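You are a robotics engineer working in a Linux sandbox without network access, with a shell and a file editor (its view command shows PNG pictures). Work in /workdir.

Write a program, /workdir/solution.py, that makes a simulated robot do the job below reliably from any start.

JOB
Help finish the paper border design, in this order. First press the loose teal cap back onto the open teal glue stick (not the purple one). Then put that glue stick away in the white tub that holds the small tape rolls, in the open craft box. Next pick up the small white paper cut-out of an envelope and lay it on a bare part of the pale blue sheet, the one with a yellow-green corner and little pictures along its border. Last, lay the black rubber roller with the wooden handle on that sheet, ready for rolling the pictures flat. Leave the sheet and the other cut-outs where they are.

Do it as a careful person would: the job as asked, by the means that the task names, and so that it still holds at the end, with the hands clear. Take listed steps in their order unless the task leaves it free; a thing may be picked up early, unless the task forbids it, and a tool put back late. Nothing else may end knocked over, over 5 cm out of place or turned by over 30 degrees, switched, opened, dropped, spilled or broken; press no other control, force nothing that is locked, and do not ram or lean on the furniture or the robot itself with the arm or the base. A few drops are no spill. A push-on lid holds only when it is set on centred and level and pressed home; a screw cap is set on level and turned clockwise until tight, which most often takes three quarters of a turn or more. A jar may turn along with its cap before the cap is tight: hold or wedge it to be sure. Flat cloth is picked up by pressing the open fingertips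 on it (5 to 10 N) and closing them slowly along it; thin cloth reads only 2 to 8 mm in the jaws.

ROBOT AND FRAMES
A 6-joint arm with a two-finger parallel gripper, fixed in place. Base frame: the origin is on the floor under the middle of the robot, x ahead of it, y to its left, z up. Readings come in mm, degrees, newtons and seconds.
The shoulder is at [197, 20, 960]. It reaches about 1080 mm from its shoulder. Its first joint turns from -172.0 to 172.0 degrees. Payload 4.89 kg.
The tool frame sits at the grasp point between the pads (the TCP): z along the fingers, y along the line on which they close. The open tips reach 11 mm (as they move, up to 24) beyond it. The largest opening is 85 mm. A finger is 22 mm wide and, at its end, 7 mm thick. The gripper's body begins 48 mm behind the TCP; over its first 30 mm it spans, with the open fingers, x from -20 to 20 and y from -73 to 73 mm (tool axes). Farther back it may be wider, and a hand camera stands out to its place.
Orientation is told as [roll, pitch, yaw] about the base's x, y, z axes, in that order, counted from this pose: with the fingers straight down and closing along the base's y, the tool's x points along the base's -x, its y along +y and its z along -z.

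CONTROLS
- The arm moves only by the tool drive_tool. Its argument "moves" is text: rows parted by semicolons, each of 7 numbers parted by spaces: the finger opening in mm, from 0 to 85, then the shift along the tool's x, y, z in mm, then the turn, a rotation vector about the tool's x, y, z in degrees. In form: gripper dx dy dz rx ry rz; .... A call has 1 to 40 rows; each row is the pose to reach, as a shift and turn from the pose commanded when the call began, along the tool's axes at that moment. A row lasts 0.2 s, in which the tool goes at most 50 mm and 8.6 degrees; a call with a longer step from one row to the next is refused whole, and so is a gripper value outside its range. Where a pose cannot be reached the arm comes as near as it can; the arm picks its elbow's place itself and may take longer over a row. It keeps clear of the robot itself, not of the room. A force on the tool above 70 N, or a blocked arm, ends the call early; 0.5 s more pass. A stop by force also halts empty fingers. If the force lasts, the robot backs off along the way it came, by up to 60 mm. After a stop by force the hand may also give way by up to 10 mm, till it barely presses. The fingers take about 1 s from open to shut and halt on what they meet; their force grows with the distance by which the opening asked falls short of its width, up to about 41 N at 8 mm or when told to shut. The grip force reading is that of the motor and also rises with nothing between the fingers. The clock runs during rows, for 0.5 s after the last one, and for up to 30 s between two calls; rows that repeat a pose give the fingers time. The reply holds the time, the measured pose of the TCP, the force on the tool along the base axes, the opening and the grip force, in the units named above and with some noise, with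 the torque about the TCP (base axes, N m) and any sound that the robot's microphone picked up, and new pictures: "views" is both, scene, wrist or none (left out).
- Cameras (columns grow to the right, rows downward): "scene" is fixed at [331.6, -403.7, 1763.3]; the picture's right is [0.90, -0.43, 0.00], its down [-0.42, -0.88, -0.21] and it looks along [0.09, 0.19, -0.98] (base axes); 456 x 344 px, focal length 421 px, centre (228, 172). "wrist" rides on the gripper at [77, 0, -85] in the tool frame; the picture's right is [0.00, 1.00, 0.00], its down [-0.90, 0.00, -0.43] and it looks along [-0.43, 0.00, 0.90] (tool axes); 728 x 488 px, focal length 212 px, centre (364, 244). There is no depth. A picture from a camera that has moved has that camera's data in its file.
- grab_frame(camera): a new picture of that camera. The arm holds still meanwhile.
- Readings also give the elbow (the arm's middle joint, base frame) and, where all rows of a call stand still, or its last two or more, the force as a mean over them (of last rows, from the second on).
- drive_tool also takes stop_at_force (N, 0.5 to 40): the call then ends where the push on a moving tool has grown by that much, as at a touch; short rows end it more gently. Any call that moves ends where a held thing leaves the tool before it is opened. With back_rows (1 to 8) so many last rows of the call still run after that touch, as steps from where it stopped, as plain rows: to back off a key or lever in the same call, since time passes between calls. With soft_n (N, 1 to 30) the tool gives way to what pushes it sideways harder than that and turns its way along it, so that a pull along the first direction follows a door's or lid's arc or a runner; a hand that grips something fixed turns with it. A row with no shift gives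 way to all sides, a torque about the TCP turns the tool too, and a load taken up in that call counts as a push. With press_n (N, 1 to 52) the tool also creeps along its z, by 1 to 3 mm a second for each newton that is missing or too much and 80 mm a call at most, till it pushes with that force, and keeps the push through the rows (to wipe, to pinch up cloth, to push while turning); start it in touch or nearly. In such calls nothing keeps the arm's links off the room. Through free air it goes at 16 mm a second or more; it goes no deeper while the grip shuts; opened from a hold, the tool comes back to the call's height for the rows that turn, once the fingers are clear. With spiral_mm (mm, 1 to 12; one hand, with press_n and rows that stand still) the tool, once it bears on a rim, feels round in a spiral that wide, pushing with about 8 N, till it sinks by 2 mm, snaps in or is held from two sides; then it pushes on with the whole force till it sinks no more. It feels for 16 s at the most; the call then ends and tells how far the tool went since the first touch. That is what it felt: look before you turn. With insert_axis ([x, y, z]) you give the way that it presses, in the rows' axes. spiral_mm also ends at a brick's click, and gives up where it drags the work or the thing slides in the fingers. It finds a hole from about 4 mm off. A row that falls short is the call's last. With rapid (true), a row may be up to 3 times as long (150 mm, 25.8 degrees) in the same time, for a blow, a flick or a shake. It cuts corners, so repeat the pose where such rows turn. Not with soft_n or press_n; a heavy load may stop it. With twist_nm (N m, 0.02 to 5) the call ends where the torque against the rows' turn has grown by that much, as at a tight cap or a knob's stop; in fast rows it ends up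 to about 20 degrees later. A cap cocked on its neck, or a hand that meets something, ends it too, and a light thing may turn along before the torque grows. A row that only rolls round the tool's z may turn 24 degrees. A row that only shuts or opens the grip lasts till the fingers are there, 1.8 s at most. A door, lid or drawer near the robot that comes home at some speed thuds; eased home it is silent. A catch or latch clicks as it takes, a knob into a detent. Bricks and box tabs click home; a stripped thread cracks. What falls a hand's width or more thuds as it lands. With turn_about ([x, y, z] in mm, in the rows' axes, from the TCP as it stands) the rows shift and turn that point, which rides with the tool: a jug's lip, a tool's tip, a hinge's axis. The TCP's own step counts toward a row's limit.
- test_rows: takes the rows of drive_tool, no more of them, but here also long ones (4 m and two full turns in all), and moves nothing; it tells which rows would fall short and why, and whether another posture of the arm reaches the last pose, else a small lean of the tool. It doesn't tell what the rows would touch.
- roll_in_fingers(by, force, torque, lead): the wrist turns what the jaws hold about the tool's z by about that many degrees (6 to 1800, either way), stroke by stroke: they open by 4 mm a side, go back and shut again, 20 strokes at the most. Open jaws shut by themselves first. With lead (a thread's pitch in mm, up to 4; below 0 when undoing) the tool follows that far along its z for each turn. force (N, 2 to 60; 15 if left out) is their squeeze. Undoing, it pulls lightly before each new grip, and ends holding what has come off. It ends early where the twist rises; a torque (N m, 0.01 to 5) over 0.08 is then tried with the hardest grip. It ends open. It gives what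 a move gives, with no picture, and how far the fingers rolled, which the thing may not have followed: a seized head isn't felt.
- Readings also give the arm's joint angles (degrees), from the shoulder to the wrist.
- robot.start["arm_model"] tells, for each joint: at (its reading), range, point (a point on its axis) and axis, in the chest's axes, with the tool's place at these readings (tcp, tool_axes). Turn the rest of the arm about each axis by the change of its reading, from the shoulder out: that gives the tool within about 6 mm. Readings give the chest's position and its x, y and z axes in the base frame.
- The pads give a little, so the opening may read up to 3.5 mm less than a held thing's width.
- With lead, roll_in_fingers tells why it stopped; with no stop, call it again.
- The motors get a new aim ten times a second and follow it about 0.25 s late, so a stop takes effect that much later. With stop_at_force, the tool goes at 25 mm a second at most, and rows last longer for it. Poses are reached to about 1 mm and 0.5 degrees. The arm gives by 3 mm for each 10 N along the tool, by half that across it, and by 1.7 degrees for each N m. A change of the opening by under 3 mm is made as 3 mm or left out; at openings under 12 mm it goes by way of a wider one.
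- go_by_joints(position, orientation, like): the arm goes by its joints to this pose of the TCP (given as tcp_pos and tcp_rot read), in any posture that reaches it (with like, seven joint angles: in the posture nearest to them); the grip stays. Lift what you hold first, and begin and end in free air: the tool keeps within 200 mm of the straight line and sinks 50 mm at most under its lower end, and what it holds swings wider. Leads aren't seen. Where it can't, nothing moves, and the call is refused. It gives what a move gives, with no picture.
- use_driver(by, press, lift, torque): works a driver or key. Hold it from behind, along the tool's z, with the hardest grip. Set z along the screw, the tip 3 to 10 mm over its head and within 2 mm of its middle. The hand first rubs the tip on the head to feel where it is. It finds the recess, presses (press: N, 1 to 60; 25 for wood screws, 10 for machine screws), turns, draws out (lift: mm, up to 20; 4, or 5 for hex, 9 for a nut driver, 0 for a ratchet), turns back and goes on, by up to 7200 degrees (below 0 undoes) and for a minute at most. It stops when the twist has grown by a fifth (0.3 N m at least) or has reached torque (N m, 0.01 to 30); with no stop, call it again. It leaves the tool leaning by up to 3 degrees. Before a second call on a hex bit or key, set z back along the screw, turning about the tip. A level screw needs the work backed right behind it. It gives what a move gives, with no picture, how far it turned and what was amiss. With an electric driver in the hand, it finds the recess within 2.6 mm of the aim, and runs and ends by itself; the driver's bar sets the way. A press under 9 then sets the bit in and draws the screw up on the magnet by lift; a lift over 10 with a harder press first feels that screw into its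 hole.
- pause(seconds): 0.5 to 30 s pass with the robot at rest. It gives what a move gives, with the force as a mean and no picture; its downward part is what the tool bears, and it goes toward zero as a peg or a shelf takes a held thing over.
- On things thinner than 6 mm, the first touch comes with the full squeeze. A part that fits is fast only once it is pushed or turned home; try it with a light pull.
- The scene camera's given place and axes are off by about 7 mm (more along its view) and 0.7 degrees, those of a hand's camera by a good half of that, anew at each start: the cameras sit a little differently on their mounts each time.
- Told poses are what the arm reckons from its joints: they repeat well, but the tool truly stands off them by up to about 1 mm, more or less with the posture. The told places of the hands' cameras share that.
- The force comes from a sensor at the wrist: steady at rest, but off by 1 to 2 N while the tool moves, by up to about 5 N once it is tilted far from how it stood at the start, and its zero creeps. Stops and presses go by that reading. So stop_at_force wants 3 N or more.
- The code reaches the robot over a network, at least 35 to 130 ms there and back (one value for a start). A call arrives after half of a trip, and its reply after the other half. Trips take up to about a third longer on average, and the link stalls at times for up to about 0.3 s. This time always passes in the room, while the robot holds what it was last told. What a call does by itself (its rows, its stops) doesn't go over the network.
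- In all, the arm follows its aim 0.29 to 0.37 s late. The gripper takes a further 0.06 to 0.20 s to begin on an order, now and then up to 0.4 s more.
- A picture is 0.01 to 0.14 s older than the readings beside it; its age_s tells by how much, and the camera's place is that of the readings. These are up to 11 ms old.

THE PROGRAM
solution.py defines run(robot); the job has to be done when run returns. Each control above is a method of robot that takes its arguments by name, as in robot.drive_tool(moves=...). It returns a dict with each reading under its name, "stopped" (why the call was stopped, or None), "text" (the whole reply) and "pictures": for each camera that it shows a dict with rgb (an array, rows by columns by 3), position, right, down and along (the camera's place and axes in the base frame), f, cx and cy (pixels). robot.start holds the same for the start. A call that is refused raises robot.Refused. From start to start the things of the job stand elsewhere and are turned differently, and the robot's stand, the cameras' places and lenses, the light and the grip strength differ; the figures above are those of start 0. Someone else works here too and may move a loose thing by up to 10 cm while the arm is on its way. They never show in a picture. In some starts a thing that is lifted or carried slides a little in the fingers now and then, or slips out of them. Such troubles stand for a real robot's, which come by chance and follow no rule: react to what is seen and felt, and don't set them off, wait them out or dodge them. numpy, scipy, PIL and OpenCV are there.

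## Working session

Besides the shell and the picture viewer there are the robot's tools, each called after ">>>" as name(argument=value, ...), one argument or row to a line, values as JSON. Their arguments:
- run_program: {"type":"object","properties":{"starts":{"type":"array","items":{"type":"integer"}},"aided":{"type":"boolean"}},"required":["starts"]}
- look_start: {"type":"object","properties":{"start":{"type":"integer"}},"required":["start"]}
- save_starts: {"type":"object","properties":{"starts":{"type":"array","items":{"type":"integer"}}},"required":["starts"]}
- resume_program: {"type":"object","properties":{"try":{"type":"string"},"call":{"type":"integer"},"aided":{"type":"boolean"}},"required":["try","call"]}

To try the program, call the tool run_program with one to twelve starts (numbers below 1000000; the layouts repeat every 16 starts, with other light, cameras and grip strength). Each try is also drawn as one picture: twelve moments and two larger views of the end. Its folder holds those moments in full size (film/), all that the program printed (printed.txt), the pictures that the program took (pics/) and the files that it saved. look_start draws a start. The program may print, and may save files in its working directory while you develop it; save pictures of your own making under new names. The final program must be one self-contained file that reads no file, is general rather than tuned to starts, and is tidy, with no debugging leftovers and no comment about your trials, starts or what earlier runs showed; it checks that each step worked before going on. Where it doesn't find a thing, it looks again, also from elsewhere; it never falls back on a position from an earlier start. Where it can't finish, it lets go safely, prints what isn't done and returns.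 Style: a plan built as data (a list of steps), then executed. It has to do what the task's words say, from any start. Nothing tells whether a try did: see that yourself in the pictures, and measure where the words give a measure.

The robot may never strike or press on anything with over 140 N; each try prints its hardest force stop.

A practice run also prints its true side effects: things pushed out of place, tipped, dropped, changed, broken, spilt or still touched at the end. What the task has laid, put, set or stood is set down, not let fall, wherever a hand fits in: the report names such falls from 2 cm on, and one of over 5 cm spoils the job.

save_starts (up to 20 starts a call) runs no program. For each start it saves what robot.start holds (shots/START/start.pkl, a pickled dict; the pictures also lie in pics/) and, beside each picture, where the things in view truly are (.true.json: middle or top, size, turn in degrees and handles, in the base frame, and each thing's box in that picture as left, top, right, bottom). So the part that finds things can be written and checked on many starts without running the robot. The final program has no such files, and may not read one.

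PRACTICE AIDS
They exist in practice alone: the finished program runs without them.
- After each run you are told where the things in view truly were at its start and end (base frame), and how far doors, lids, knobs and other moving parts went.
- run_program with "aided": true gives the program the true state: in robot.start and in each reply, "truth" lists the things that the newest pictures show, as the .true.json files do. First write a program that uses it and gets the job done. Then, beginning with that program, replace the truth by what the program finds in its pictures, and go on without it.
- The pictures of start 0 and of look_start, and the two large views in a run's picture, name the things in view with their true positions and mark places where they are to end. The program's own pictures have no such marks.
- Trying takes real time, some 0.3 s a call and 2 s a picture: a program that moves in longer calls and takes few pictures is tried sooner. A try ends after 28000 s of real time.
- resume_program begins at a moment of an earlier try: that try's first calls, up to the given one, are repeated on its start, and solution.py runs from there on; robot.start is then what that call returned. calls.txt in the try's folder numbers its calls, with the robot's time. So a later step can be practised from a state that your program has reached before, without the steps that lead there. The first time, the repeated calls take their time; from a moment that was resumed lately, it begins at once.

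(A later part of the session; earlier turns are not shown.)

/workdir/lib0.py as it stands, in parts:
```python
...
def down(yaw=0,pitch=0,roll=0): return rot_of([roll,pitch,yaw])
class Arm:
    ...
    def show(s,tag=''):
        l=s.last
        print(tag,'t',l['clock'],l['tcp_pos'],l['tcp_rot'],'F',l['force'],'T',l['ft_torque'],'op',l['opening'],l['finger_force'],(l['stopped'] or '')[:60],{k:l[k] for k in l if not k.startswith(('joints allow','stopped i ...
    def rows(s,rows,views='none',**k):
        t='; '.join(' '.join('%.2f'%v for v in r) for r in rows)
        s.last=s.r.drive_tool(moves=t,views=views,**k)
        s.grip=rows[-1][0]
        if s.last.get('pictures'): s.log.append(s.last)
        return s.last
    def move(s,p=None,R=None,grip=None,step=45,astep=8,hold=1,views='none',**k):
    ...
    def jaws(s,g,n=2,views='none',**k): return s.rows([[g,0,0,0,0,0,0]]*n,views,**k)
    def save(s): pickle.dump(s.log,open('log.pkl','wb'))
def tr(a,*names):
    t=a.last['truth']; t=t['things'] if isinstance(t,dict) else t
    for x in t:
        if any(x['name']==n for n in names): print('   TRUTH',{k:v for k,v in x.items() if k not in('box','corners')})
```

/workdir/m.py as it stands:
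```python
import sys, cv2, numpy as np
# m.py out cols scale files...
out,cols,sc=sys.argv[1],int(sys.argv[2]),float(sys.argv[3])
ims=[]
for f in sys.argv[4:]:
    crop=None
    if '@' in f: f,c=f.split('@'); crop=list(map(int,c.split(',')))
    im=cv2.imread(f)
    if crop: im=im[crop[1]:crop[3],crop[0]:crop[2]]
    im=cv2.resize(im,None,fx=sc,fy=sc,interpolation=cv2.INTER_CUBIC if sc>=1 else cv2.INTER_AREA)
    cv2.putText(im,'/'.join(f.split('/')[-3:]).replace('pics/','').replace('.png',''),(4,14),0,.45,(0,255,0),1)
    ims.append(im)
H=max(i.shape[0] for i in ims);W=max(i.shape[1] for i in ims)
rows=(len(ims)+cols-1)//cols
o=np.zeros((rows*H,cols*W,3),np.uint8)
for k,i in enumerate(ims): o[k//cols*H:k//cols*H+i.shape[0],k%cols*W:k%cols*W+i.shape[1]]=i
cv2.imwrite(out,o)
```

View /workdir/v/a.png

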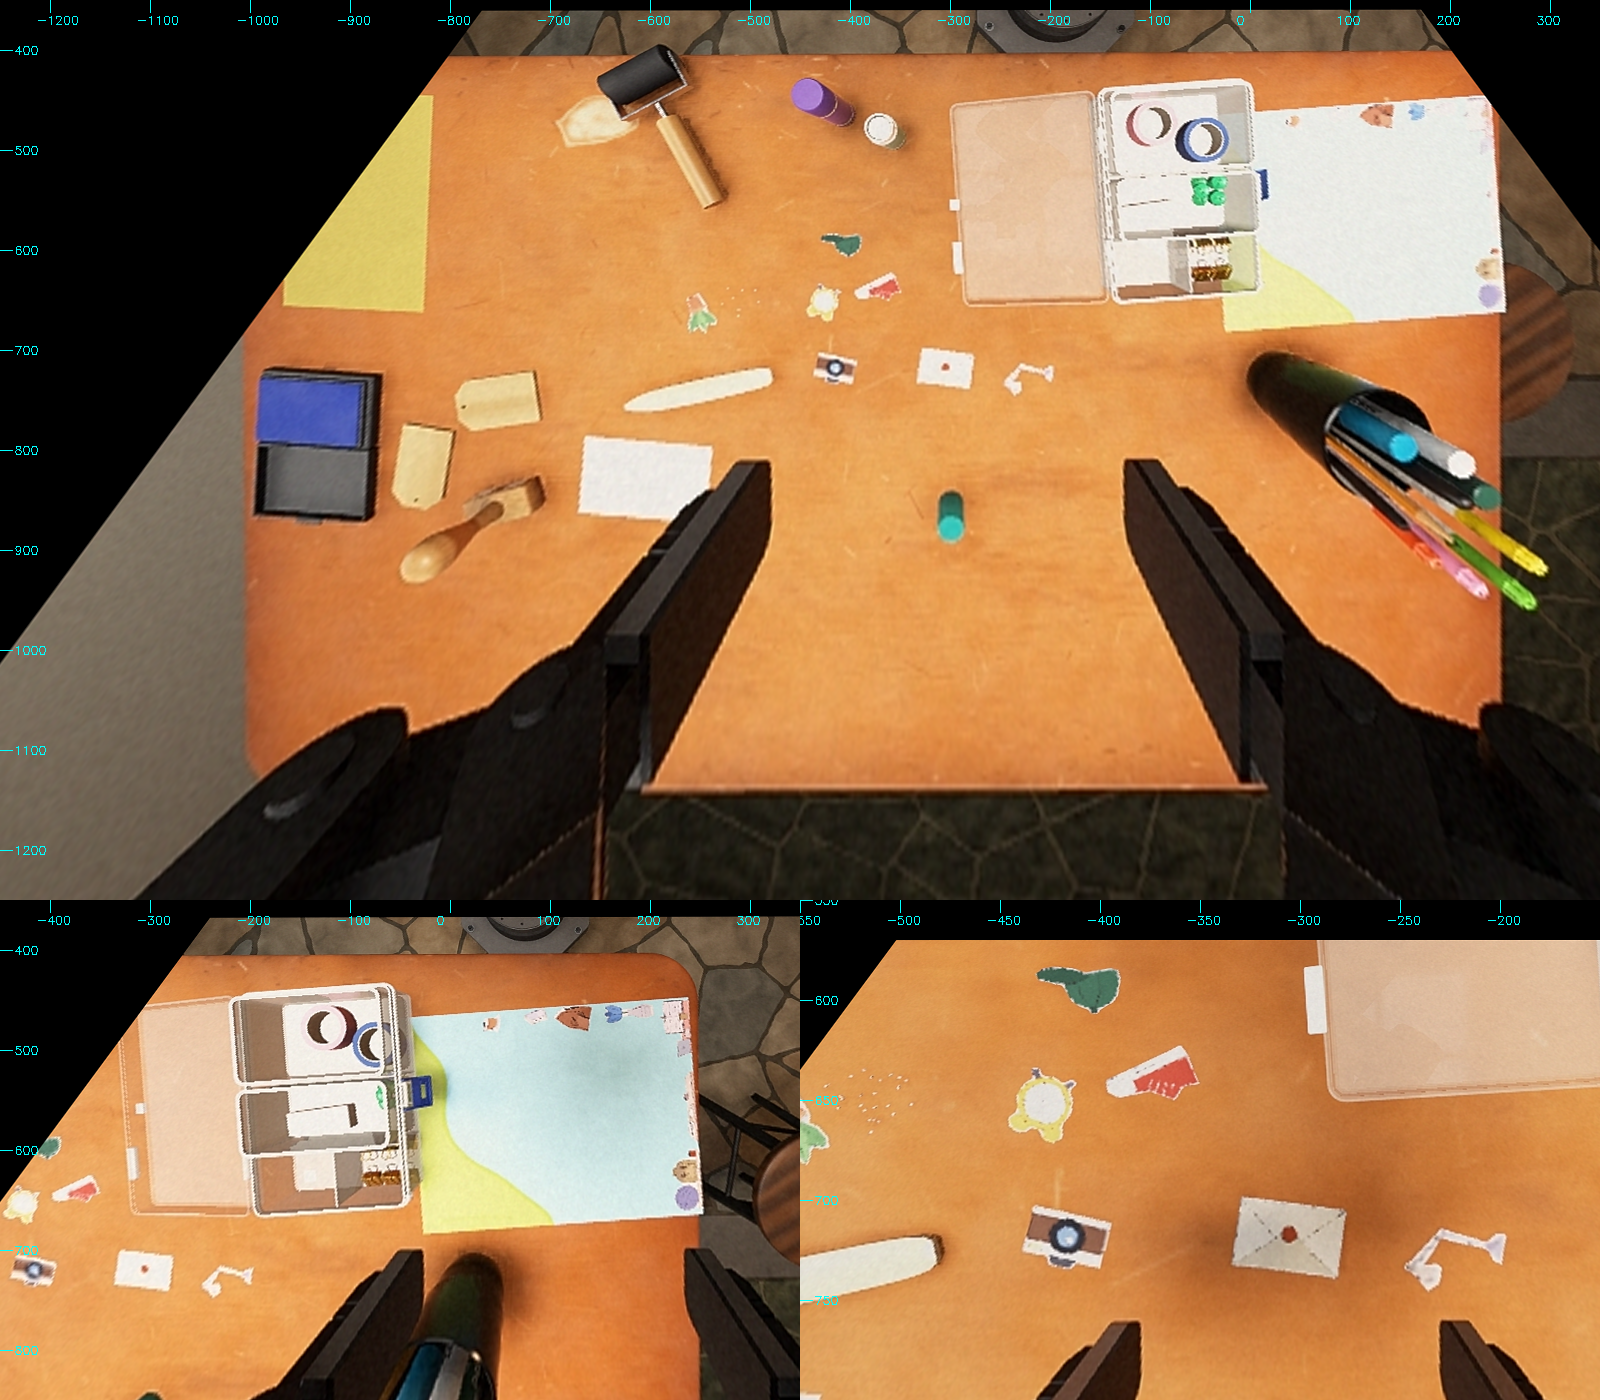

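```bash
cd /workdir; cat > exp4.py <<'E'
def run(robot):
    a=Arm(robot)
    Y=-25+90
    a.move([850,-300,900],down(Y),grip=45)
    a.move([850,-300,783],down(Y));a.move([850,-300,783],down(Y));a.show()
    a.jaws(20,views='wrist');a.show('grip');tr(a,'glue stick cap')
    a.move([850,-300,900]);a.move([485,-355,900],down(Y))
    a.move([485,-355,872],down(Y));a.move([485,-355,872],down(Y),views='wrist');a.show();tr(a,'glue stick cap','glue stick')
    a.move([485,-355,845],down(Y),step=2,stop_at_force=5,views='wrist');a.show('touch');tr(a,'glue stick cap','glue stick')
    for f in (8,20,35,48):
        a.rows([[20,0,0,0,0,0,0]]*5,press_n=f);a.show('press %d'%f)
    a.move(a.p+[0,0,3]);a.show()
    a.jaws(42,views='wrist');a.show();tr(a,'glue stick cap','glue stick')
    a.move(a.p+[0,0,40],views='wrist');a.show()
    a.move([485,-355,835],down(Y));a.move([485,-355,835],down(Y))
    a.jaws(20,views='wrist');a.show('grip')
    a.move([485,-355,920],down(Y));a.show()
    a.move([501,-138,920],down(-45));a.move([501,-138,900],down(-45),views='wrist');a.show()
    a.move([501,-138,830],down(-45),step=4,stop_at_force=4);a.show('set')
    a.jaws(42,views='wrist');a.show()
    a.move(a.p+[0,0,80],views='wrist');a.show();tr(a,'glue stick cap','glue stick','paper tape roll')
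    a.save()
E
cat lib0.py exp4.py > solution.py
```

```text
(no output)
```

>>> run_program(
  starts=[0],
  aided=true,
)

```text
start 0: the program ran to its end; ended at 47 s after 25 calls; force stops 0; side effects: none; picture: runs/005_start0/film.png
truly, at the start (base frame, mm): glue stick middle [485.0, -355.0, 796.0], turned -90.0 degrees; tape tub middle [483.0, -97.0, 777.0], turned -86.0 degrees; envelope cut-out middle [715.0, -304.0, 750.0], its own corners [[702.0, -277.0, 750.0], [695.0, -328.0, 751.0], [728.0, -333.0, 751.0], [735.0, -281.0, 750.0]], 100% lying open; border sheet middle [563.0, 106.0, 750.0], its own corners [[446.0, 238.0, 750.0], [464.0, -41.0, 750.0], [680.0, -26.0, 750.0], [662.0, 252.0, 750.0]], 100% lying open; rubber roller middle [485.0, -561.0, 762.0], turned -152.0 degrees; glue stick cap middle [462.0, -405.0, 832.0], turned -90.0 degrees; glue stick middle [462.0, -405.0, 796.0], turned -90.0 degrees; roller drum middle [426.0, -592.0, 766.0], turned to 2.9 degrees (shut 0.0, open 360.0); glue stick paste middle [485.0, -355.0, 797.0], slid to -0.0 (shut 0.0, open 48.0); glue stick wheel middle [485.0, -355.0, 756.0], turned to -0.0 degrees (shut 0.0, open 2880.0)
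truly, at the end (base frame, mm): glue stick middle [502.0, -140.0, 804.0], turned 150.0 degrees; tape tub middle [483.0, -97.0, 777.0], turned -86.0 degrees; envelope cut-out middle [715.0, -304.0, 750.0], its own corners [[702.0, -277.0, 750.0], [695.0, -328.0, 751.0], [728.0, -333.0, 751.0], [735.0, -281.0, 750.0]], 100% lying open; border sheet middle [563.0, 106.0, 750.0], its own corners [[446.0, 238.0, 750.0], [464.0, -41.0, 750.0], [680.0, -26.0, 750.0], [662.0, 252.0, 750.0]], 100% lying open; rubber roller middle [485.0, -561.0, 762.0], turned -152.0 degrees; glue stick cap middle [502.0, -140.0, 840.0], turned 150.0 degrees; glue stick wheel middle [502.0, -140.0, 763.0], turned to 9.2 degrees (shut 0.0, open 2880.0); paper tape roll middle [475.0, -107.0, 765.0], turned -90.0 degrees; button tub middle [551.0, -93.0, 777.0], turned -86.0 degrees; compartment box middle [538.0, -93.0, 770.0], turned -86.0 degrees; eraser middle [562.0, -115.0, 763.0], turned -82.0 degrees; paper tape roll middle [491.0, -59.0, 765.0], turned -90.0 degrees; box lid middle [548.0, -228.0, 769.0], turned to 188.0 degrees (shut 0.0, open 188.0); button middle [539.0, -57.0, 762.0], turned -150.0 degrees; button middle [531.0, -58.0, 759.0], turned 10.0 degrees; button middle [531.0, -43.0, 765.0], turned 160.0 degrees
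truly, parts that move: roller drum turns from 0 (shut) to 360 (open) degrees: 2.9 at the start, 2.9 to 2.9 on the way, 2.9 at the end; glue stick paste slides from 0 (shut) to 48 (open) mm: -0 at the start, -0 to 0.2 on the way, 0.2 at the end; glue stick wheel turns from 0 (shut) to 2880 (open) degrees: -0 at the start, -0 to 9.6 on the way, 9.2 at the end; box lid turns from 0 (shut) to 188 (open) degrees: 188 at the start, 188 to 188 on the way, 188 at the end; box latch turns from 0 (shut) to 128 (open) degrees: 128 at the start, 128 to 128 on the way, 128 at the end
s 48 t 25.2 [485.6, -355.6, 808.5] [-0.3, 0.1, 65.2] F [-0.8, 2.3, 19.3] T [0.12, 0.05, 0.01] op 24.8 20.7  {'mean force': [-0.84, 1.51, 18.32], 'heard': 'snap'}
 t 26.3 [485.7, -355.4, 808.6] [-0.3, 0.3, 65.2] F [-0.5, -0.6, 12.0] T [0.01, 0.04, 0.0] op 24.8 19.9  {}
 t 28.6 [485.7, -355.4, 808.9] [-0.3, 0.3, 65.2] F [0.3, 0.2, 0.2] T [-0.02, 0.03, 0.0] op 42.4 0.2  {'mean force': [0.21, 0.11, 0.53]}
   TRUTH {'name': 'glue stick', 'centre': [486.0, -355.0, 796.0], 'size': [25.0, 25.0, 68.0], 'yaw': -100.0, 'tilt': 0, 'foot_top_z': [762.0, 830.0]}
   TRUTH {'name': 'glue stick cap', 'centre': [486.0, -355.0, 832.0], 'size': [26.0, 26.0, 28.0], 'yaw': -100.0, 'tilt': 0, 'foot_top_z': [818.0, 846.0]}
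   TRUTH {'name': 'glue stick', 'centre': [462.0, -405.0, 796.0], 'size': [25.0, 25.0, 68.0], 'yaw': -90.0, 'tilt': 0, 'foot_top_z': [762.0, 830.0]}
   TRUTH {'name': 'glue stick cap', 'centre': [462.0, -405.0, 832.0], 'size': [26.0, 26.0, 28.0], 'yaw': -90.0, 'tilt': 0, 'foot_top_z': [818.0, 846.0]}
 t 29.7 [484.6, -355.0, 843.8] [0.2, 0.3, 65.2] F [0.6, 0.1, -0.8] T [-0.03, 0.08, 0.0] op 42.4 0.0  {}
grip t 34.0 [484.6, -355.0, 835.6] [-0.3, -0.2, 65.2] F [0.8, -0.3, -0.3] T [0.04, 0.1, 0.0] op 24.8 19.4  {'mean force': [0.79, -0.26, -0.13]}
 t 35.4 [484.9, -354.3, 919.9] [-0.1, -0.1, 65.2] F [0.1, 0.1, -0.8] T [-0.03, 0.0, -0.01] op 24.8 20.1  {}
 t 40.1 [500.5, -137.6, 900.3] [-0.1, 0.1, -44.7] F [0.4, 0.3, -0.5] T [-0.05, 0.07, -0.01] op 24.8 19.7  {}
set t 44.1 [501.3, -138.9, 842.9] [0.1, -0.3, -45.2] F [0.0, 0.6, 1.4] T [-0.09, 0.0, -0.01] op 24.8 19.6 stopped in row 17: the force on the tool changed by as much  {}
 t 45.6 [501.3, -138.8, 842.9] [0.1, -0.3, -45.2] F [0.1, 0.5, 0.1] T [-0.07, 0.01, 0.0] op 42.0 0.1  {'mean force': [0.01, 0.53, 0.37]}
 t 46.9 [501.4, -138.7, 923.0] [0.1, -0.4, -45.2] F [0.4, 0.4, -0.4] T [-0.06, 0.06, -0.02] op 42.0 0.1  {}
   TRUTH {'name': 'glue stick', 'centre': [502.0, -140.0, 804.0], 'size': [25.0, 25.0, 68.0], 'yaw': 150.0, 'tilt': 0, 'foot_top_z': [770.0, 837.0]}
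   TRUTH {'name': 'glue stick cap', 'centre': [502.0, -140.0, 840.0], 'size': [26.0, 26.0, 28.0], 'yaw': 150.0, 'tilt': 0, 'foot_top_z': [826.0, 854.0]}
   TRUTH {'name': 'paper tape roll', 'centre': [475.0, -107.0, 765.0], 'size': [42.0, 40.0, 15.0], 'yaw': -90.0, 'tilt': 0, 'foot_top_z': [757.0, 772.0]}
   TRUTH {'name': 'paper tape roll', 'centre': [491.0, -59.0, 765.0], 'size': [42.0, 40.0, 15.0], 'yaw': -90.0, 'tilt': 0, 'foot_top_z': [757.0, 772.0]}
```

```bash
cd /workdir; R=$(ls -d runs/*|tail -1); grep -v "462.0, -405" $R/printed.txt | cut -c1-200;  P=$R/pics; python3 m.py v/a.png 3 1.6 $(ls $P/*_wrist.png | tail -n +2 | sed 's/$/@214,150,514,420/')
```

```text
 t 6.5 [850.3, -300.6, 783.1] [-0.3, 0.0, 64.6] F [0.4, 0.0, 0.0] T [0.01, 0.06, 0.0] op 45.2 0.0  {}
grip t 8.8 [850.2, -300.6, 783.2] [0.2, 0.0, 64.6] F [-0.3, 0.2, -0.6] T [-0.03, -0.04, 0.0] op 26.0 24.0  {'mean force': [-0.16, 0.13, -0.42]}
   TRUTH {'name': 'glue stick cap', 'centre': [850.0, -300.0, 764.0], 'size': [26.0, 26.0, 28.0], 'yaw': -90.0, 'tilt': 0, 'foot_top_z': [750.0, 778.0]}
 t 15.1 [485.0, -355.3, 872.4] [0.2, -0.3, 64.6] F [0.8, 0.3, -0.2] T [-0.05, 0.11, 0.01] op 25.2 22.0  {}
   TRUTH {'name': 'glue stick', 'centre': [485.0, -355.0, 796.0], 'size': [25.0, 25.0, 68.0], 'yaw': -90.0, 'tilt': 0, 'foot_top_z': [762.0, 830.0]}
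   TRUTH {'name': 'glue stick cap', 'centre': [485.0, -355.0, 858.0], 'size': [26.0, 26.0, 28.0], 'yaw': -100.0, 'tilt': 0, 'foot_top_z': [844.0, 873.0]}
touch t 17.7 [485.0, -355.5, 858.2] [0.2, 0.2, 65.2] F [0.5, 0.5, 0.9] T [-0.08, 0.07, 0.01] op 25.2 22.3 stopped in row 10: the force on the tool changed by as much  {}
   TRUTH {'name': 'glue stick', 'centre': [485.0, -355.0, 796.0], 'size': [25.0, 25.0, 68.0], 'yaw': -90.0, 'tilt': 0, 'foot_top_z': [762.0, 830.0]}
   TRUTH {'name': 'glue stick cap', 'centre': [485.0, -355.0, 844.0], 'size': [26.0, 26.0, 28.0], 'yaw': -99.0, 'tilt': 0, 'foot_top_z': [830.0, 858.0]}
press 8 t 19.5 [485.1, -355.2, 857.9] [0.1, 0.4, 65.2] F [-0.5, 0.5, 6.7] T [-0.16, 0.15, 0.0] op 25.2 21.7  {'mean force': [-0.4, 0.14, 6.5]}
press 20 t 21.2 [485.4, -355.4, 853.0] [-0.2, 0.2, 65.2] F [-0.5, 1.7, 17.5] T [-0.04, 0.13, 0.02] op 25.2 21.5  {'mean force': [-0.64, 0.91, 14.08]}
press 35 t 22.9 [485.5, -355.4, 836.1] [-0.2, 0.2, 65.2] F [-1.1, 1.6, 21.2] T [-0.07, 0.12, 0.0] op 24.8 20.1  {'mean force': [-0.5, 1.4, 16.79]}
press 48 t 25.2 [485.6, -355.6, 808.5] [-0.3, 0.1, 65.2] F [-0.8, 2.3, 19.3] T [0.12, 0.05, 0.01] op 24.8 20.7  {'mean force': [-0.84, 1.51, 18.32], 'heard': 'snap'}
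 t 26.3 [485.7, -355.4, 808.6] [-0.3, 0.3, 65.2] F [-0.5, -0.6, 12.0] T [0.01, 0.04, 0.0] op 24.8 19.9  {}
 t 28.6 [485.7, -355.4, 808.9] [-0.3, 0.3, 65.2] F [0.3, 0.2, 0.2] T [-0.02, 0.03, 0.0] op 42.4 0.2  {'mean force': [0.21, 0.11, 0.53]}
   TRUTH {'name': 'glue stick', 'centre': [486.0, -355.0, 796.0], 'size': [25.0, 25.0, 68.0], 'yaw': -100.0, 'tilt': 0, 'foot_top_z': [762.0, 830.0]}
   TRUTH {'name': 'glue stick cap', 'centre': [486.0, -355.0, 832.0], 'size': [26.0, 26.0, 28.0], 'yaw': -100.0, 'tilt': 0, 'foot_top_z': [818.0, 846.0]}
 t 29.7 [484.6, -355.0, 843.8] [0.2, 0.3, 65.2] F [0.6, 0.1, -0.8] T [-0.03, 0.08, 0.0] op 42.4 0.0  {}
grip t 34.0 [484.6, -355.0, 835.6] [-0.3, -0.2, 65.2] F [0.8, -0.3, -0.3] T [0.04, 0.1, 0.0] op 24.8 19.4  {'mean force': [0.79, -0.26, -0.13]}
 t 35.4 [484.9, -354.3, 919.9] [-0.1, -0.1, 65.2] F [0.1, 0.1, -0.8] T [-0.03, 0.0, -0.01] op 24.8 20.1  {}
 t 40.1 [500.5, -137.6, 900.3] [-0.1, 0.1, -44.7] F [0.4, 0.3, -0.5] T [-0.05, 0.07, -0.01] op 24.8 19.7  {}
set t 44.1 [501.3, -138.9, 842.9] [0.1, -0.3, -45.2] F [0.0, 0.6, 1.4] T [-0.09, 0.0, -0.01] op 24.8 19.6 stopped in row 17: the force on the tool changed by as much  {}
 t 45.6 [501.3, -138.8, 842.9] [0.1, -0.3, -45.2] F [0.1, 0.5, 0.1] T [-0.07, 0.01, 0.0] op 42.0 0.1  {'mean force': [0.01, 0.53, 0.37]}
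 t 46.9 [501.4, -138.7, 923.0] [0.1, -0.4, -45.2] F [0.4, 0.4, -0.4] T [-0.06, 0.06, -0.02] op 42.0 0.1  {}
   TRUTH {'name': 'glue stick', 'centre': [502.0, -140.0, 804.0], 'size': [25.0, 25.0, 68.0], 'yaw': 150.0, 'tilt': 0, 'foot_top_z': [770.0, 837.0]}
   TRUTH {'name': 'glue stick cap', 'centre': [502.0, -140.0, 840.0], 'size': [26.0, 26.0, 28.0], 'yaw': 150.0, 'tilt': 0, 'foot_top_z': [826.0, 854.0]}
   TRUTH {'name': 'paper tape roll', 'centre': [475.0, -107.0, 765.0], 'size': [42.0, 40.0, 15.0], 'yaw': -90.0, 'tilt': 0, 'foot_top_z': [757.0, 772.0]}
   TRUTH {'name': 'paper tape roll', 'centre': [491.0, -59.0, 765.0], 'size': [42.0, 40.0, 15.0], 'yaw': -90.0, 'tilt': 0, 'foot_top_z': [757.0, 772.0]}
```

View /workdir/v/a.png

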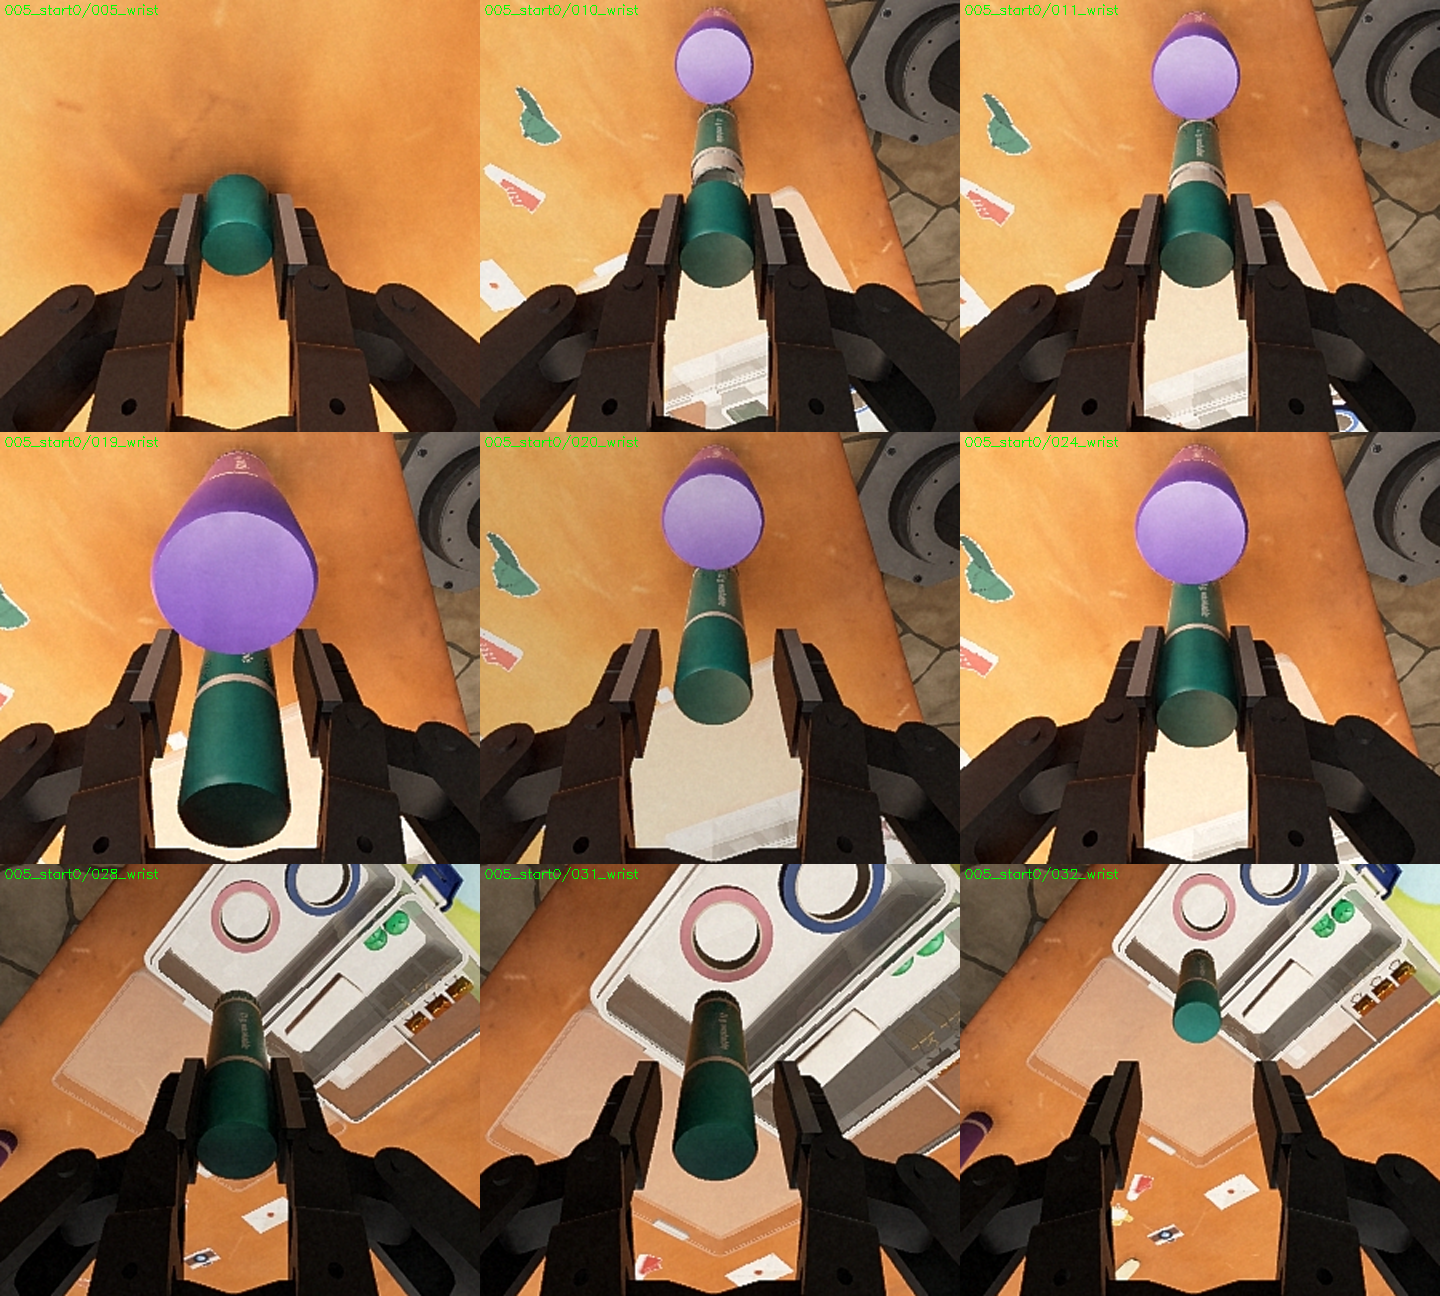

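```bash
cd /workdir; cat >> lib0.py <<'E'
def side(head,tilt,flip=False):
    h,t=np.radians([head,tilt])
    z=np.array([np.cos(h)*np.cos(t),np.sin(h)*np.cos(t),-np.sin(t)])
    x=np.array([-np.sin(h),np.cos(h),0.])*(-1 if flip else 1)
    return np.stack([x,np.cross(z,x),z],1)
def path(a,poses,grip,step=45,astep=8):
    rows=[];p0,R0_=a.p,a.R
    pp,RR=p0,R0_
    for p,R in poses:
        p=np.array(p,float); w=Rot.from_matrix(RR.T@R).as_rotvec()
        n=max(1,int(np.ceil(max(np.linalg.norm(p-pp)/step,np.degrees(np.linalg.norm(w))/astep))))
        for i in range(1,n+1):
            Ri=RR@Rot.from_rotvec(w*i/n).as_matrix()
            rows.append([grip,*(R0_.T@(pp+(p-pp)*i/n-p0)),*Rot.from_matrix(R0_.T@Ri).as_rotvec(degrees=True)])
        pp,RR=p,R
    return rows
def txt(rows): return '; '.join(' '.join('%.2f'%v for v in r) for r in rows)
E
cat > exp5.py <<'E'
E_='envelope cut-out'
def run(robot):
    a=Arm(robot)
    u=np.array([np.cos(np.radians(82)),np.sin(np.radians(82)),0])
    c=np.array([715,-304.5,0])
    a.move([715,-304,920],down(-8),grip=0)
    p=c+11*u
    a.move(p+[0,0,782],down(-8))
    a.move(p+[0,0,760],down(-8),step=3,stop_at_force=3);a.show('touch')
    z=a.p[2]
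    a.rows(path(a,[([726,-312,z],down(-90))],0,10,6),press_n=4,views='wrist');a.show('turn');tr(a,E_)
    a.rows(path(a,[([650,-320,z],down(-90)),([600,-330,z],down(-90)),([500,-335,z],down(-90))],0,12,6),press_n=4,views='wrist');a.show('slide');tr(a,E_)
    a.rows(path(a,[([421,-335,z],down(-90))],0,10,6),press_n=4,views='wrist');a.show('slide');tr(a,E_)
    a.move(a.p+[0,0,30],step=8);a.jaws(40,views='wrist');a.show('up');tr(a,E_)
    a.move([400,-335,900])
    for head in (-20,0,20,40):
      for flip in (0,1):
        for tilt in (10,20):
            R=side(head,tilt,flip)
            rows=path(a,[([370,-335,860],R),([370,-335,760],R)],30,400,40)
            print(head,flip,tilt,robot.test_rows(moves=txt(rows))['text'][:300])
    a.save()
E
cat lib0.py exp5.py > solution.py; tail -2 runs/005_start0/calls.txt
```

```text
24 45.6 s drive_tool
25 46.9 s drive_tool
```

>>> resume_program(
  try="005_start0",
  call=25,
  aided=true,
)

```text
start 0: the program ran to its end; ended at 69 s after 25 calls; force stops 0; side effects: none; picture: runs/006_start0/film.png
truly, at the start (base frame, mm): glue stick middle [485.0, -355.0, 796.0], turned -90.0 degrees; tape tub middle [483.0, -97.0, 777.0], turned -86.0 degrees; envelope cut-out middle [715.0, -304.0, 750.0], its own corners [[702.0, -277.0, 750.0], [695.0, -328.0, 751.0], [728.0, -333.0, 751.0], [735.0, -281.0, 750.0]], 100% lying open; border sheet middle [563.0, 106.0, 750.0], its own corners [[446.0, 238.0, 750.0], [464.0, -41.0, 750.0], [680.0, -26.0, 750.0], [662.0, 252.0, 750.0]], 100% lying open; rubber roller middle [485.0, -561.0, 762.0], turned -152.0 degrees; glue stick cap middle [462.0, -405.0, 832.0], turned -90.0 degrees; glue stick middle [462.0, -405.0, 796.0], turned -90.0 degrees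; roller drum middle [426.0, -592.0, 766.0], turned to 2.9 degrees (shut 0.0, open 360.0); glue stick paste middle [485.0, -355.0, 797.0], slid to -0.0 (shut 0.0, open 48.0); glue stick wheel middle [485.0, -355.0, 756.0], turned to -0.0 degrees (shut 0.0, open 2880.0)
truly, at the end (base frame, mm): glue stick middle [502.0, -140.0, 804.0], turned 150.0 degrees; tape tub middle [483.0, -97.0, 777.0], turned -86.0 degrees; envelope cut-out middle [410.0, -335.0, 750.0], its own corners [[435.0, -318.0, 750.0], [383.0, -318.0, 751.0], [383.0, -352.0, 751.0], [435.0, -352.0, 750.0]], 100% lying open; border sheet middle [563.0, 106.0, 750.0], its own corners [[446.0, 238.0, 750.0], [464.0, -41.0, 750.0], [680.0, -26.0, 750.0], [662.0, 252.0, 750.0]], 100% lying open; rubber roller middle [485.0, -561.0, 762.0], turned -152.0 degrees; glue stick cap middle [462.0, -405.0, 832.0], turned -90.0 degrees; glue stick middle [462.0, -405.0, 796.0], turned -90.0 degrees; glue stick wheel middle [462.0, -405.0, 756.0], turned to -0.0 degrees (shut 0.0, open 2880.0); box lid middle [548.0, -228.0, 769.0], turned to 188.0 degrees (shut 0.0, open 188.0); glue stick cap middle [502.0, -140.0, 840.0], turned 150.0 degrees; cap cut-out middle [591.0, -406.0, 750.0], its own corners [[582.0, -389.0, 750.0], [584.0, -429.0, 751.0], [604.0, -402.0, 750.0], [598.0, -391.0, 750.0]], 100% lying open; paper tape roll middle [475.0, -107.0, 765.0], turned -90.0 degrees; shoe cut-out middle [635.0, -371.0, 750.0], its own corners [[620.0, -358.0, 750.0], [637.0, -395.0, 751.0], [647.0, -361.0, 750.0], [639.0, -349.0, 750.0]], 100% lying open; roller drum middle [426.0, -592.0, 766.0], turned to 2.9 degrees (shut 0.0, open 360.0); clock cut-out middle [649.0, -427.0, 750.0], its own corners [[638.0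, -410.0, 750.0], [631.0, -431.0, 751.0], [659.0, -442.0, 751.0], [665.0, -417.0, 750.0]], 100% lying open; eraser middle [562.0, -115.0, 763.0], turned -82.0 degrees
truly, parts that move: roller drum turns from 0 (shut) to 360 (open) degrees: 2.9 at the start, 2.9 to 2.9 on the way, 2.9 at the end; glue stick paste slides from 0 (shut) to 48 (open) mm: -0 at the start, -0 to 0.2 on the way, 0.2 at the end; glue stick wheel turns from 0 (shut) to 2880 (open) degrees: -0 at the start, -0 to 9.6 on the way, -0 at the end; box lid turns from 0 (shut) to 188 (open) degrees: 188 at the start, 188 to 188 on the way, 188 at the end; box latch turns from 0 (shut) to 128 (open) degrees: 128 at the start, 128 to 128 on the way, 128 at the end; binder clip jaw turns from 0 (shut) to 35 (open) degrees: -0 at the start, -0 to -0 on the way, -0 at the end; binder clip jaw turns from 0 (shut) to 35 (open) degrees: -0 at the start, -0 to -0 on the way, -0 at the end; binder clip jaw turns from 0 (shut) to 35 (open) degrees: -0 at the start, -0 to -0 on the way, -0 at the end
ope cut-out', 'centre': [489.0, -335.0, 750.0], 'top_z': 752.0, 'own_corners': [[515.0, -318.0, 750.0], [463.0, -318.0, 752.0], [463.0, -352.0, 752.0], [515.0, -352.0, 750.0]], 'lies_open': 1.0}
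slide t 63.1 [420.9, -335.2, 774.6] [0.1, 0.0, -89.8] F [2.3, -0.4, 4.3] T [0.03, 0.13, -0.01] op 0.0 32.7  {}
   TRUTH {'name': 'envelope cut-out', 'centre': [410.0, -335.0, 750.0], 'top_z': 752.0, 'own_corners': [[436.0, -318.0, 750.0], [383.0, -319.0, 752.0], [383.0, -353.0, 752.0], [436.0, -352.0, 750.0]], 'lies_open': 1.0}
up t 66.5 [420.8, -335.0, 802.9] [-0.1, 0.1, -89.8] F [0.5, 0.3, -0.5] T [-0.05, 0.07, -0.02] op 40.0 0.0  {'mean force': [0.44, 0.42, -0.59]}
   TRUTH {'name': 'envelope cut-out', 'centre': [410.0, -335.0, 750.0], 'top_z': 751.0, 'own_corners': [[435.0, -318.0, 750.0], [383.0, -318.0, 751.0], [383.0, -352.0, 751.0], [435.0, -352.0, 750.0]], 'lies_open': 1.0}
-20 0 10 would fall short: row 3, 4 (row 3: the arm would meet the robot's body; short by 4.0 mm and 7.0 degrees; no clear posture reaches the last pose from here; it does with the tool turned by [-2.0, -11.0, 10.0] degrees about the base axes)
-20 0 20 would fall short: row 3 (row 3: the arm would meet the robot's body; short by 94.0 mm and 0.0 degrees; no clear posture reaches the last pose from here; it does with the tool turned by [7.0, 9.0, 10.0] degrees about the base axes)
-20 1 10 would fall short: row 4, 5, 6 (row 4: the arm would meet the robot's body; short by 6.0 mm and 19.0 degrees; no clear posture reaches the last pose from here; it does with the tool turned by [2.0, 11.0, -10.0] degrees about the base axes)
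-20 1 20 would fall short: row 4, 5, 6 (row 4: the arm would meet the robot's body; short by 1.0 mm and 3.0 degrees; no clear posture reaches the last pose from here; it does with the tool turned by [-5.0, 2.0, -14.0] degrees about the base axes)
0 0 10 every row is in reach
0 0 20 every row is in reach
0 1 10 would fall short: row 4, 5, 6 (row 4: the arm would meet the robot's body; short by 8.0 mm and 31.0 degrees; another posture of the arm reaches the last pose)
0 1 20 would fall short: row 5, 6 (row 5: joint 6 at its end (1 is at the shoulder); short by 4.0 mm and 12.0 degrees; another posture of the arm reaches the last pose)
20 0 10 every row is in reach
20 0 20 every row is in reach
20 1 10 every row is in reach
20 1 20 every row is in reach
40 0 10 every row is in reach
40 0 20 every row is in reach
40 1 10 every row is in reach
40 1 20 every row is in reach
```

```bash
cd /workdir; R=$(ls -d runs/*|tail -1); echo $R; cut -c1-330 $R/printed.txt; tail -22 $R/calls.txt | head -9;  P=$R/pics; python3 m.py v/a.png 2 1.6 $(ls $P/*_wrist.png | tail -n 4 | sed 's/$/@164,130,564,380/')
```

```text
runs/006_start0
touch t 52.4 [717.0, -293.5, 774.8] [0.3, -0.1, -8.3] F [0.5, 0.4, 0.7] T [-0.03, 0.09, 0.0] op 0.0 32.7 stopped in row 5: the force on the tool changed by as much a {}
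turn t 55.9 [726.3, -311.6, 774.7] [-0.1, -0.1, -89.7] F [-0.6, 1.5, 4.8] T [-0.02, 0.02, 0.0] op 0.0 32.9  {}
   TRUTH {'name': 'envelope cut-out', 'centre': [715.0, -312.0, 750.0], 'top_z': 752.0, 'own_corners': [[741.0, -295.0, 750.0], [689.0, -295.0, 752.0], [689.0, -329.0, 752.0], [741.0, -328.0, 750.0]], 'lies_open': 1.0}
slide t 60.8 [500.0, -334.9, 774.6] [0.3, -0.2, -90.3] F [1.7, 0.5, 4.2] T [0.02, 0.03, -0.02] op 0.0 32.9  {}
   TRUTH {'name': 'envelope cut-out', 'centre': [489.0, -335.0, 750.0], 'top_z': 752.0, 'own_corners': [[515.0, -318.0, 750.0], [463.0, -318.0, 752.0], [463.0, -352.0, 752.0], [515.0, -352.0, 750.0]], 'lies_open': 1.0}
slide t 63.1 [420.9, -335.2, 774.6] [0.1, 0.0, -89.8] F [2.3, -0.4, 4.3] T [0.03, 0.13, -0.01] op 0.0 32.7  {}
   TRUTH {'name': 'envelope cut-out', 'centre': [410.0, -335.0, 750.0], 'top_z': 752.0, 'own_corners': [[436.0, -318.0, 750.0], [383.0, -319.0, 752.0], [383.0, -353.0, 752.0], [436.0, -352.0, 750.0]], 'lies_open': 1.0}
up t 66.5 [420.8, -335.0, 802.9] [-0.1, 0.1, -89.8] F [0.5, 0.3, -0.5] T [-0.05, 0.07, -0.02] op 40.0 0.0  {'mean force': [0.44, 0.42, -0.59]}
   TRUTH {'name': 'envelope cut-out', 'centre': [410.0, -335.0, 750.0], 'top_z': 751.0, 'own_corners': [[435.0, -318.0, 750.0], [383.0, -318.0, 751.0], [383.0, -352.0, 751.0], [435.0, -352.0, 750.0]], 'lies_open': 1.0}
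-20 0 10 would fall short: row 3, 4 (row 3: the arm would meet the robot's body; short by 4.0 mm and 7.0 degrees; no clear posture reaches the last pose from here; it does with the tool turned by [-2.0, -11.0, 10.0] degrees about the base axes)
-20 0 20 would fall short: row 3 (row 3: the arm would meet the robot's body; short by 94.0 mm and 0.0 degrees; no clear posture reaches the last pose from here; it does with the tool turned by [7.0, 9.0, 10.0] degrees about the base axes)
-20 1 10 would fall short: row 4, 5, 6 (row 4: the arm would meet the robot's body; short by 6.0 mm and 19.0 degrees; no clear posture reaches the last pose from here; it does with the tool turned by [2.0, 11.0, -10.0] degrees about the base axes)
-20 1 20 would fall short: row 4, 5, 6 (row 4: the arm would meet the robot's body; short by 1.0 mm and 3.0 degrees; no clear posture reaches the last pose from here; it does with the tool turned by [-5.0, 2.0, -14.0] degrees about the base axes)
0 0 10 every row is in reach
0 0 20 every row is in reach
0 1 10 would fall short: row 4, 5, 6 (row 4: the arm would meet the robot's body; short by 8.0 mm and 31.0 degrees; another posture of the arm reaches the last pose)
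0 1 20 would fall short: row 5, 6 (row 5: joint 6 at its end (1 is at the shoulder); short by 4.0 mm and 12.0 degrees; another posture of the arm reaches the last pose)
20 0 10 every row is in reach
20 0 20 every row is in reach
20 1 10 every row is in reach
20 1 20 every row is in reach
40 0 10 every row is in reach
40 0 20 every row is in reach
40 1 10 every row is in reach
40 1 20 every row is in reach
29 55.9 s drive_tool
30 60.8 s drive_tool
31 63.1 s drive_tool
32 64.8 s drive_tool
33 66.5 s drive_tool
34 68.0 s drive_tool
35 68.1 s test_rows
36 68.2 s test_rows
37 68.2 s test_rows
```

View /workdir/v/a.png

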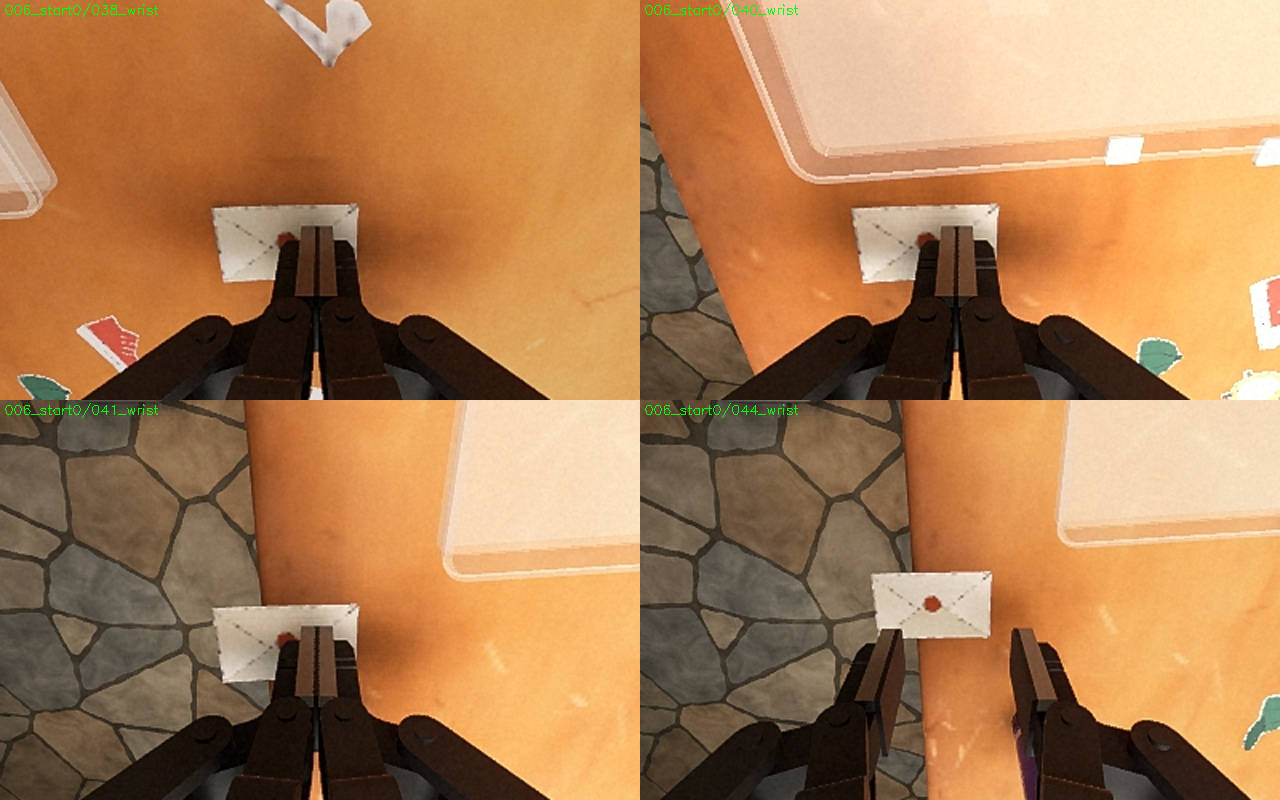

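```bash
cd /workdir; cat > exp6.py <<'E'
E_='envelope cut-out'
def run(robot):
    a=Arm(robot)
    R=side(15,10); z=R[:,2]
    tip=np.array([394,-335,754.])
    a.move(tip-24*z-40*z+[0,0,100],R,grip=24);a.show();print(a.last['joint angles'])
    a.move(tip-24*z-40*z,R,views='both');a.show();print(a.last['joint angles'])
    a.move(tip-24*z,R,step=10,stop_at_force=4);a.move(tip-24*z,R,views='wrist');a.show();tr(a,E_)
    a.rows([[g,0,0,0,0,0,0] for g in (18,12,0,0)],views='wrist');a.show('grip');tr(a,E_)
    a.move(a.p+[0,0,30],step=10,views='wrist');a.show('lift');tr(a,E_)
    a.move([400,-335,930],side(15,38));a.show();print(a.last['joint angles'])
    T=np.array([590,150,750.])
    for head in (-90,-70,-50,-30,30,60,90):
        R=side(head,38); z=R[:,2]
        rows=path(a,[([560,-100,960],side(15,38)),(T-24*z+[0,0,200],R),(T-24*z+[0,0,10],R)],0,100,20)
        print(head,robot.test_rows(moves=txt(rows))['text'][:300])
    R=side(-70,38); z=R[:,2]
    a.move([560,-100,960],side(15,38));a.show();print(a.last['joint angles'])
    a.move(T-24*z+[0,0,200],R);a.show();print(a.last['joint angles'])
    a.move(T-24*z+[0,0,40],R,views='both');a.show();print(a.last['joint angles']);tr(a,E_)
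    a.move(T-24*z+[0,0,13],R,step=4,stop_at_force=3,views='wrist');a.show();tr(a,E_)
    a.jaws(12,3,views='wrist');a.show();tr(a,E_)
    h=z*[1,1,0];h/=np.linalg.norm(h)
    a.move(a.p-35*h,step=6,views='wrist');a.show();tr(a,E_)
    a.move(a.p+[0,0,60],views='wrist');a.show();tr(a,E_)
    a.save()
E
cat lib0.py exp6.py > solution.py
```

```text
(no output)
```

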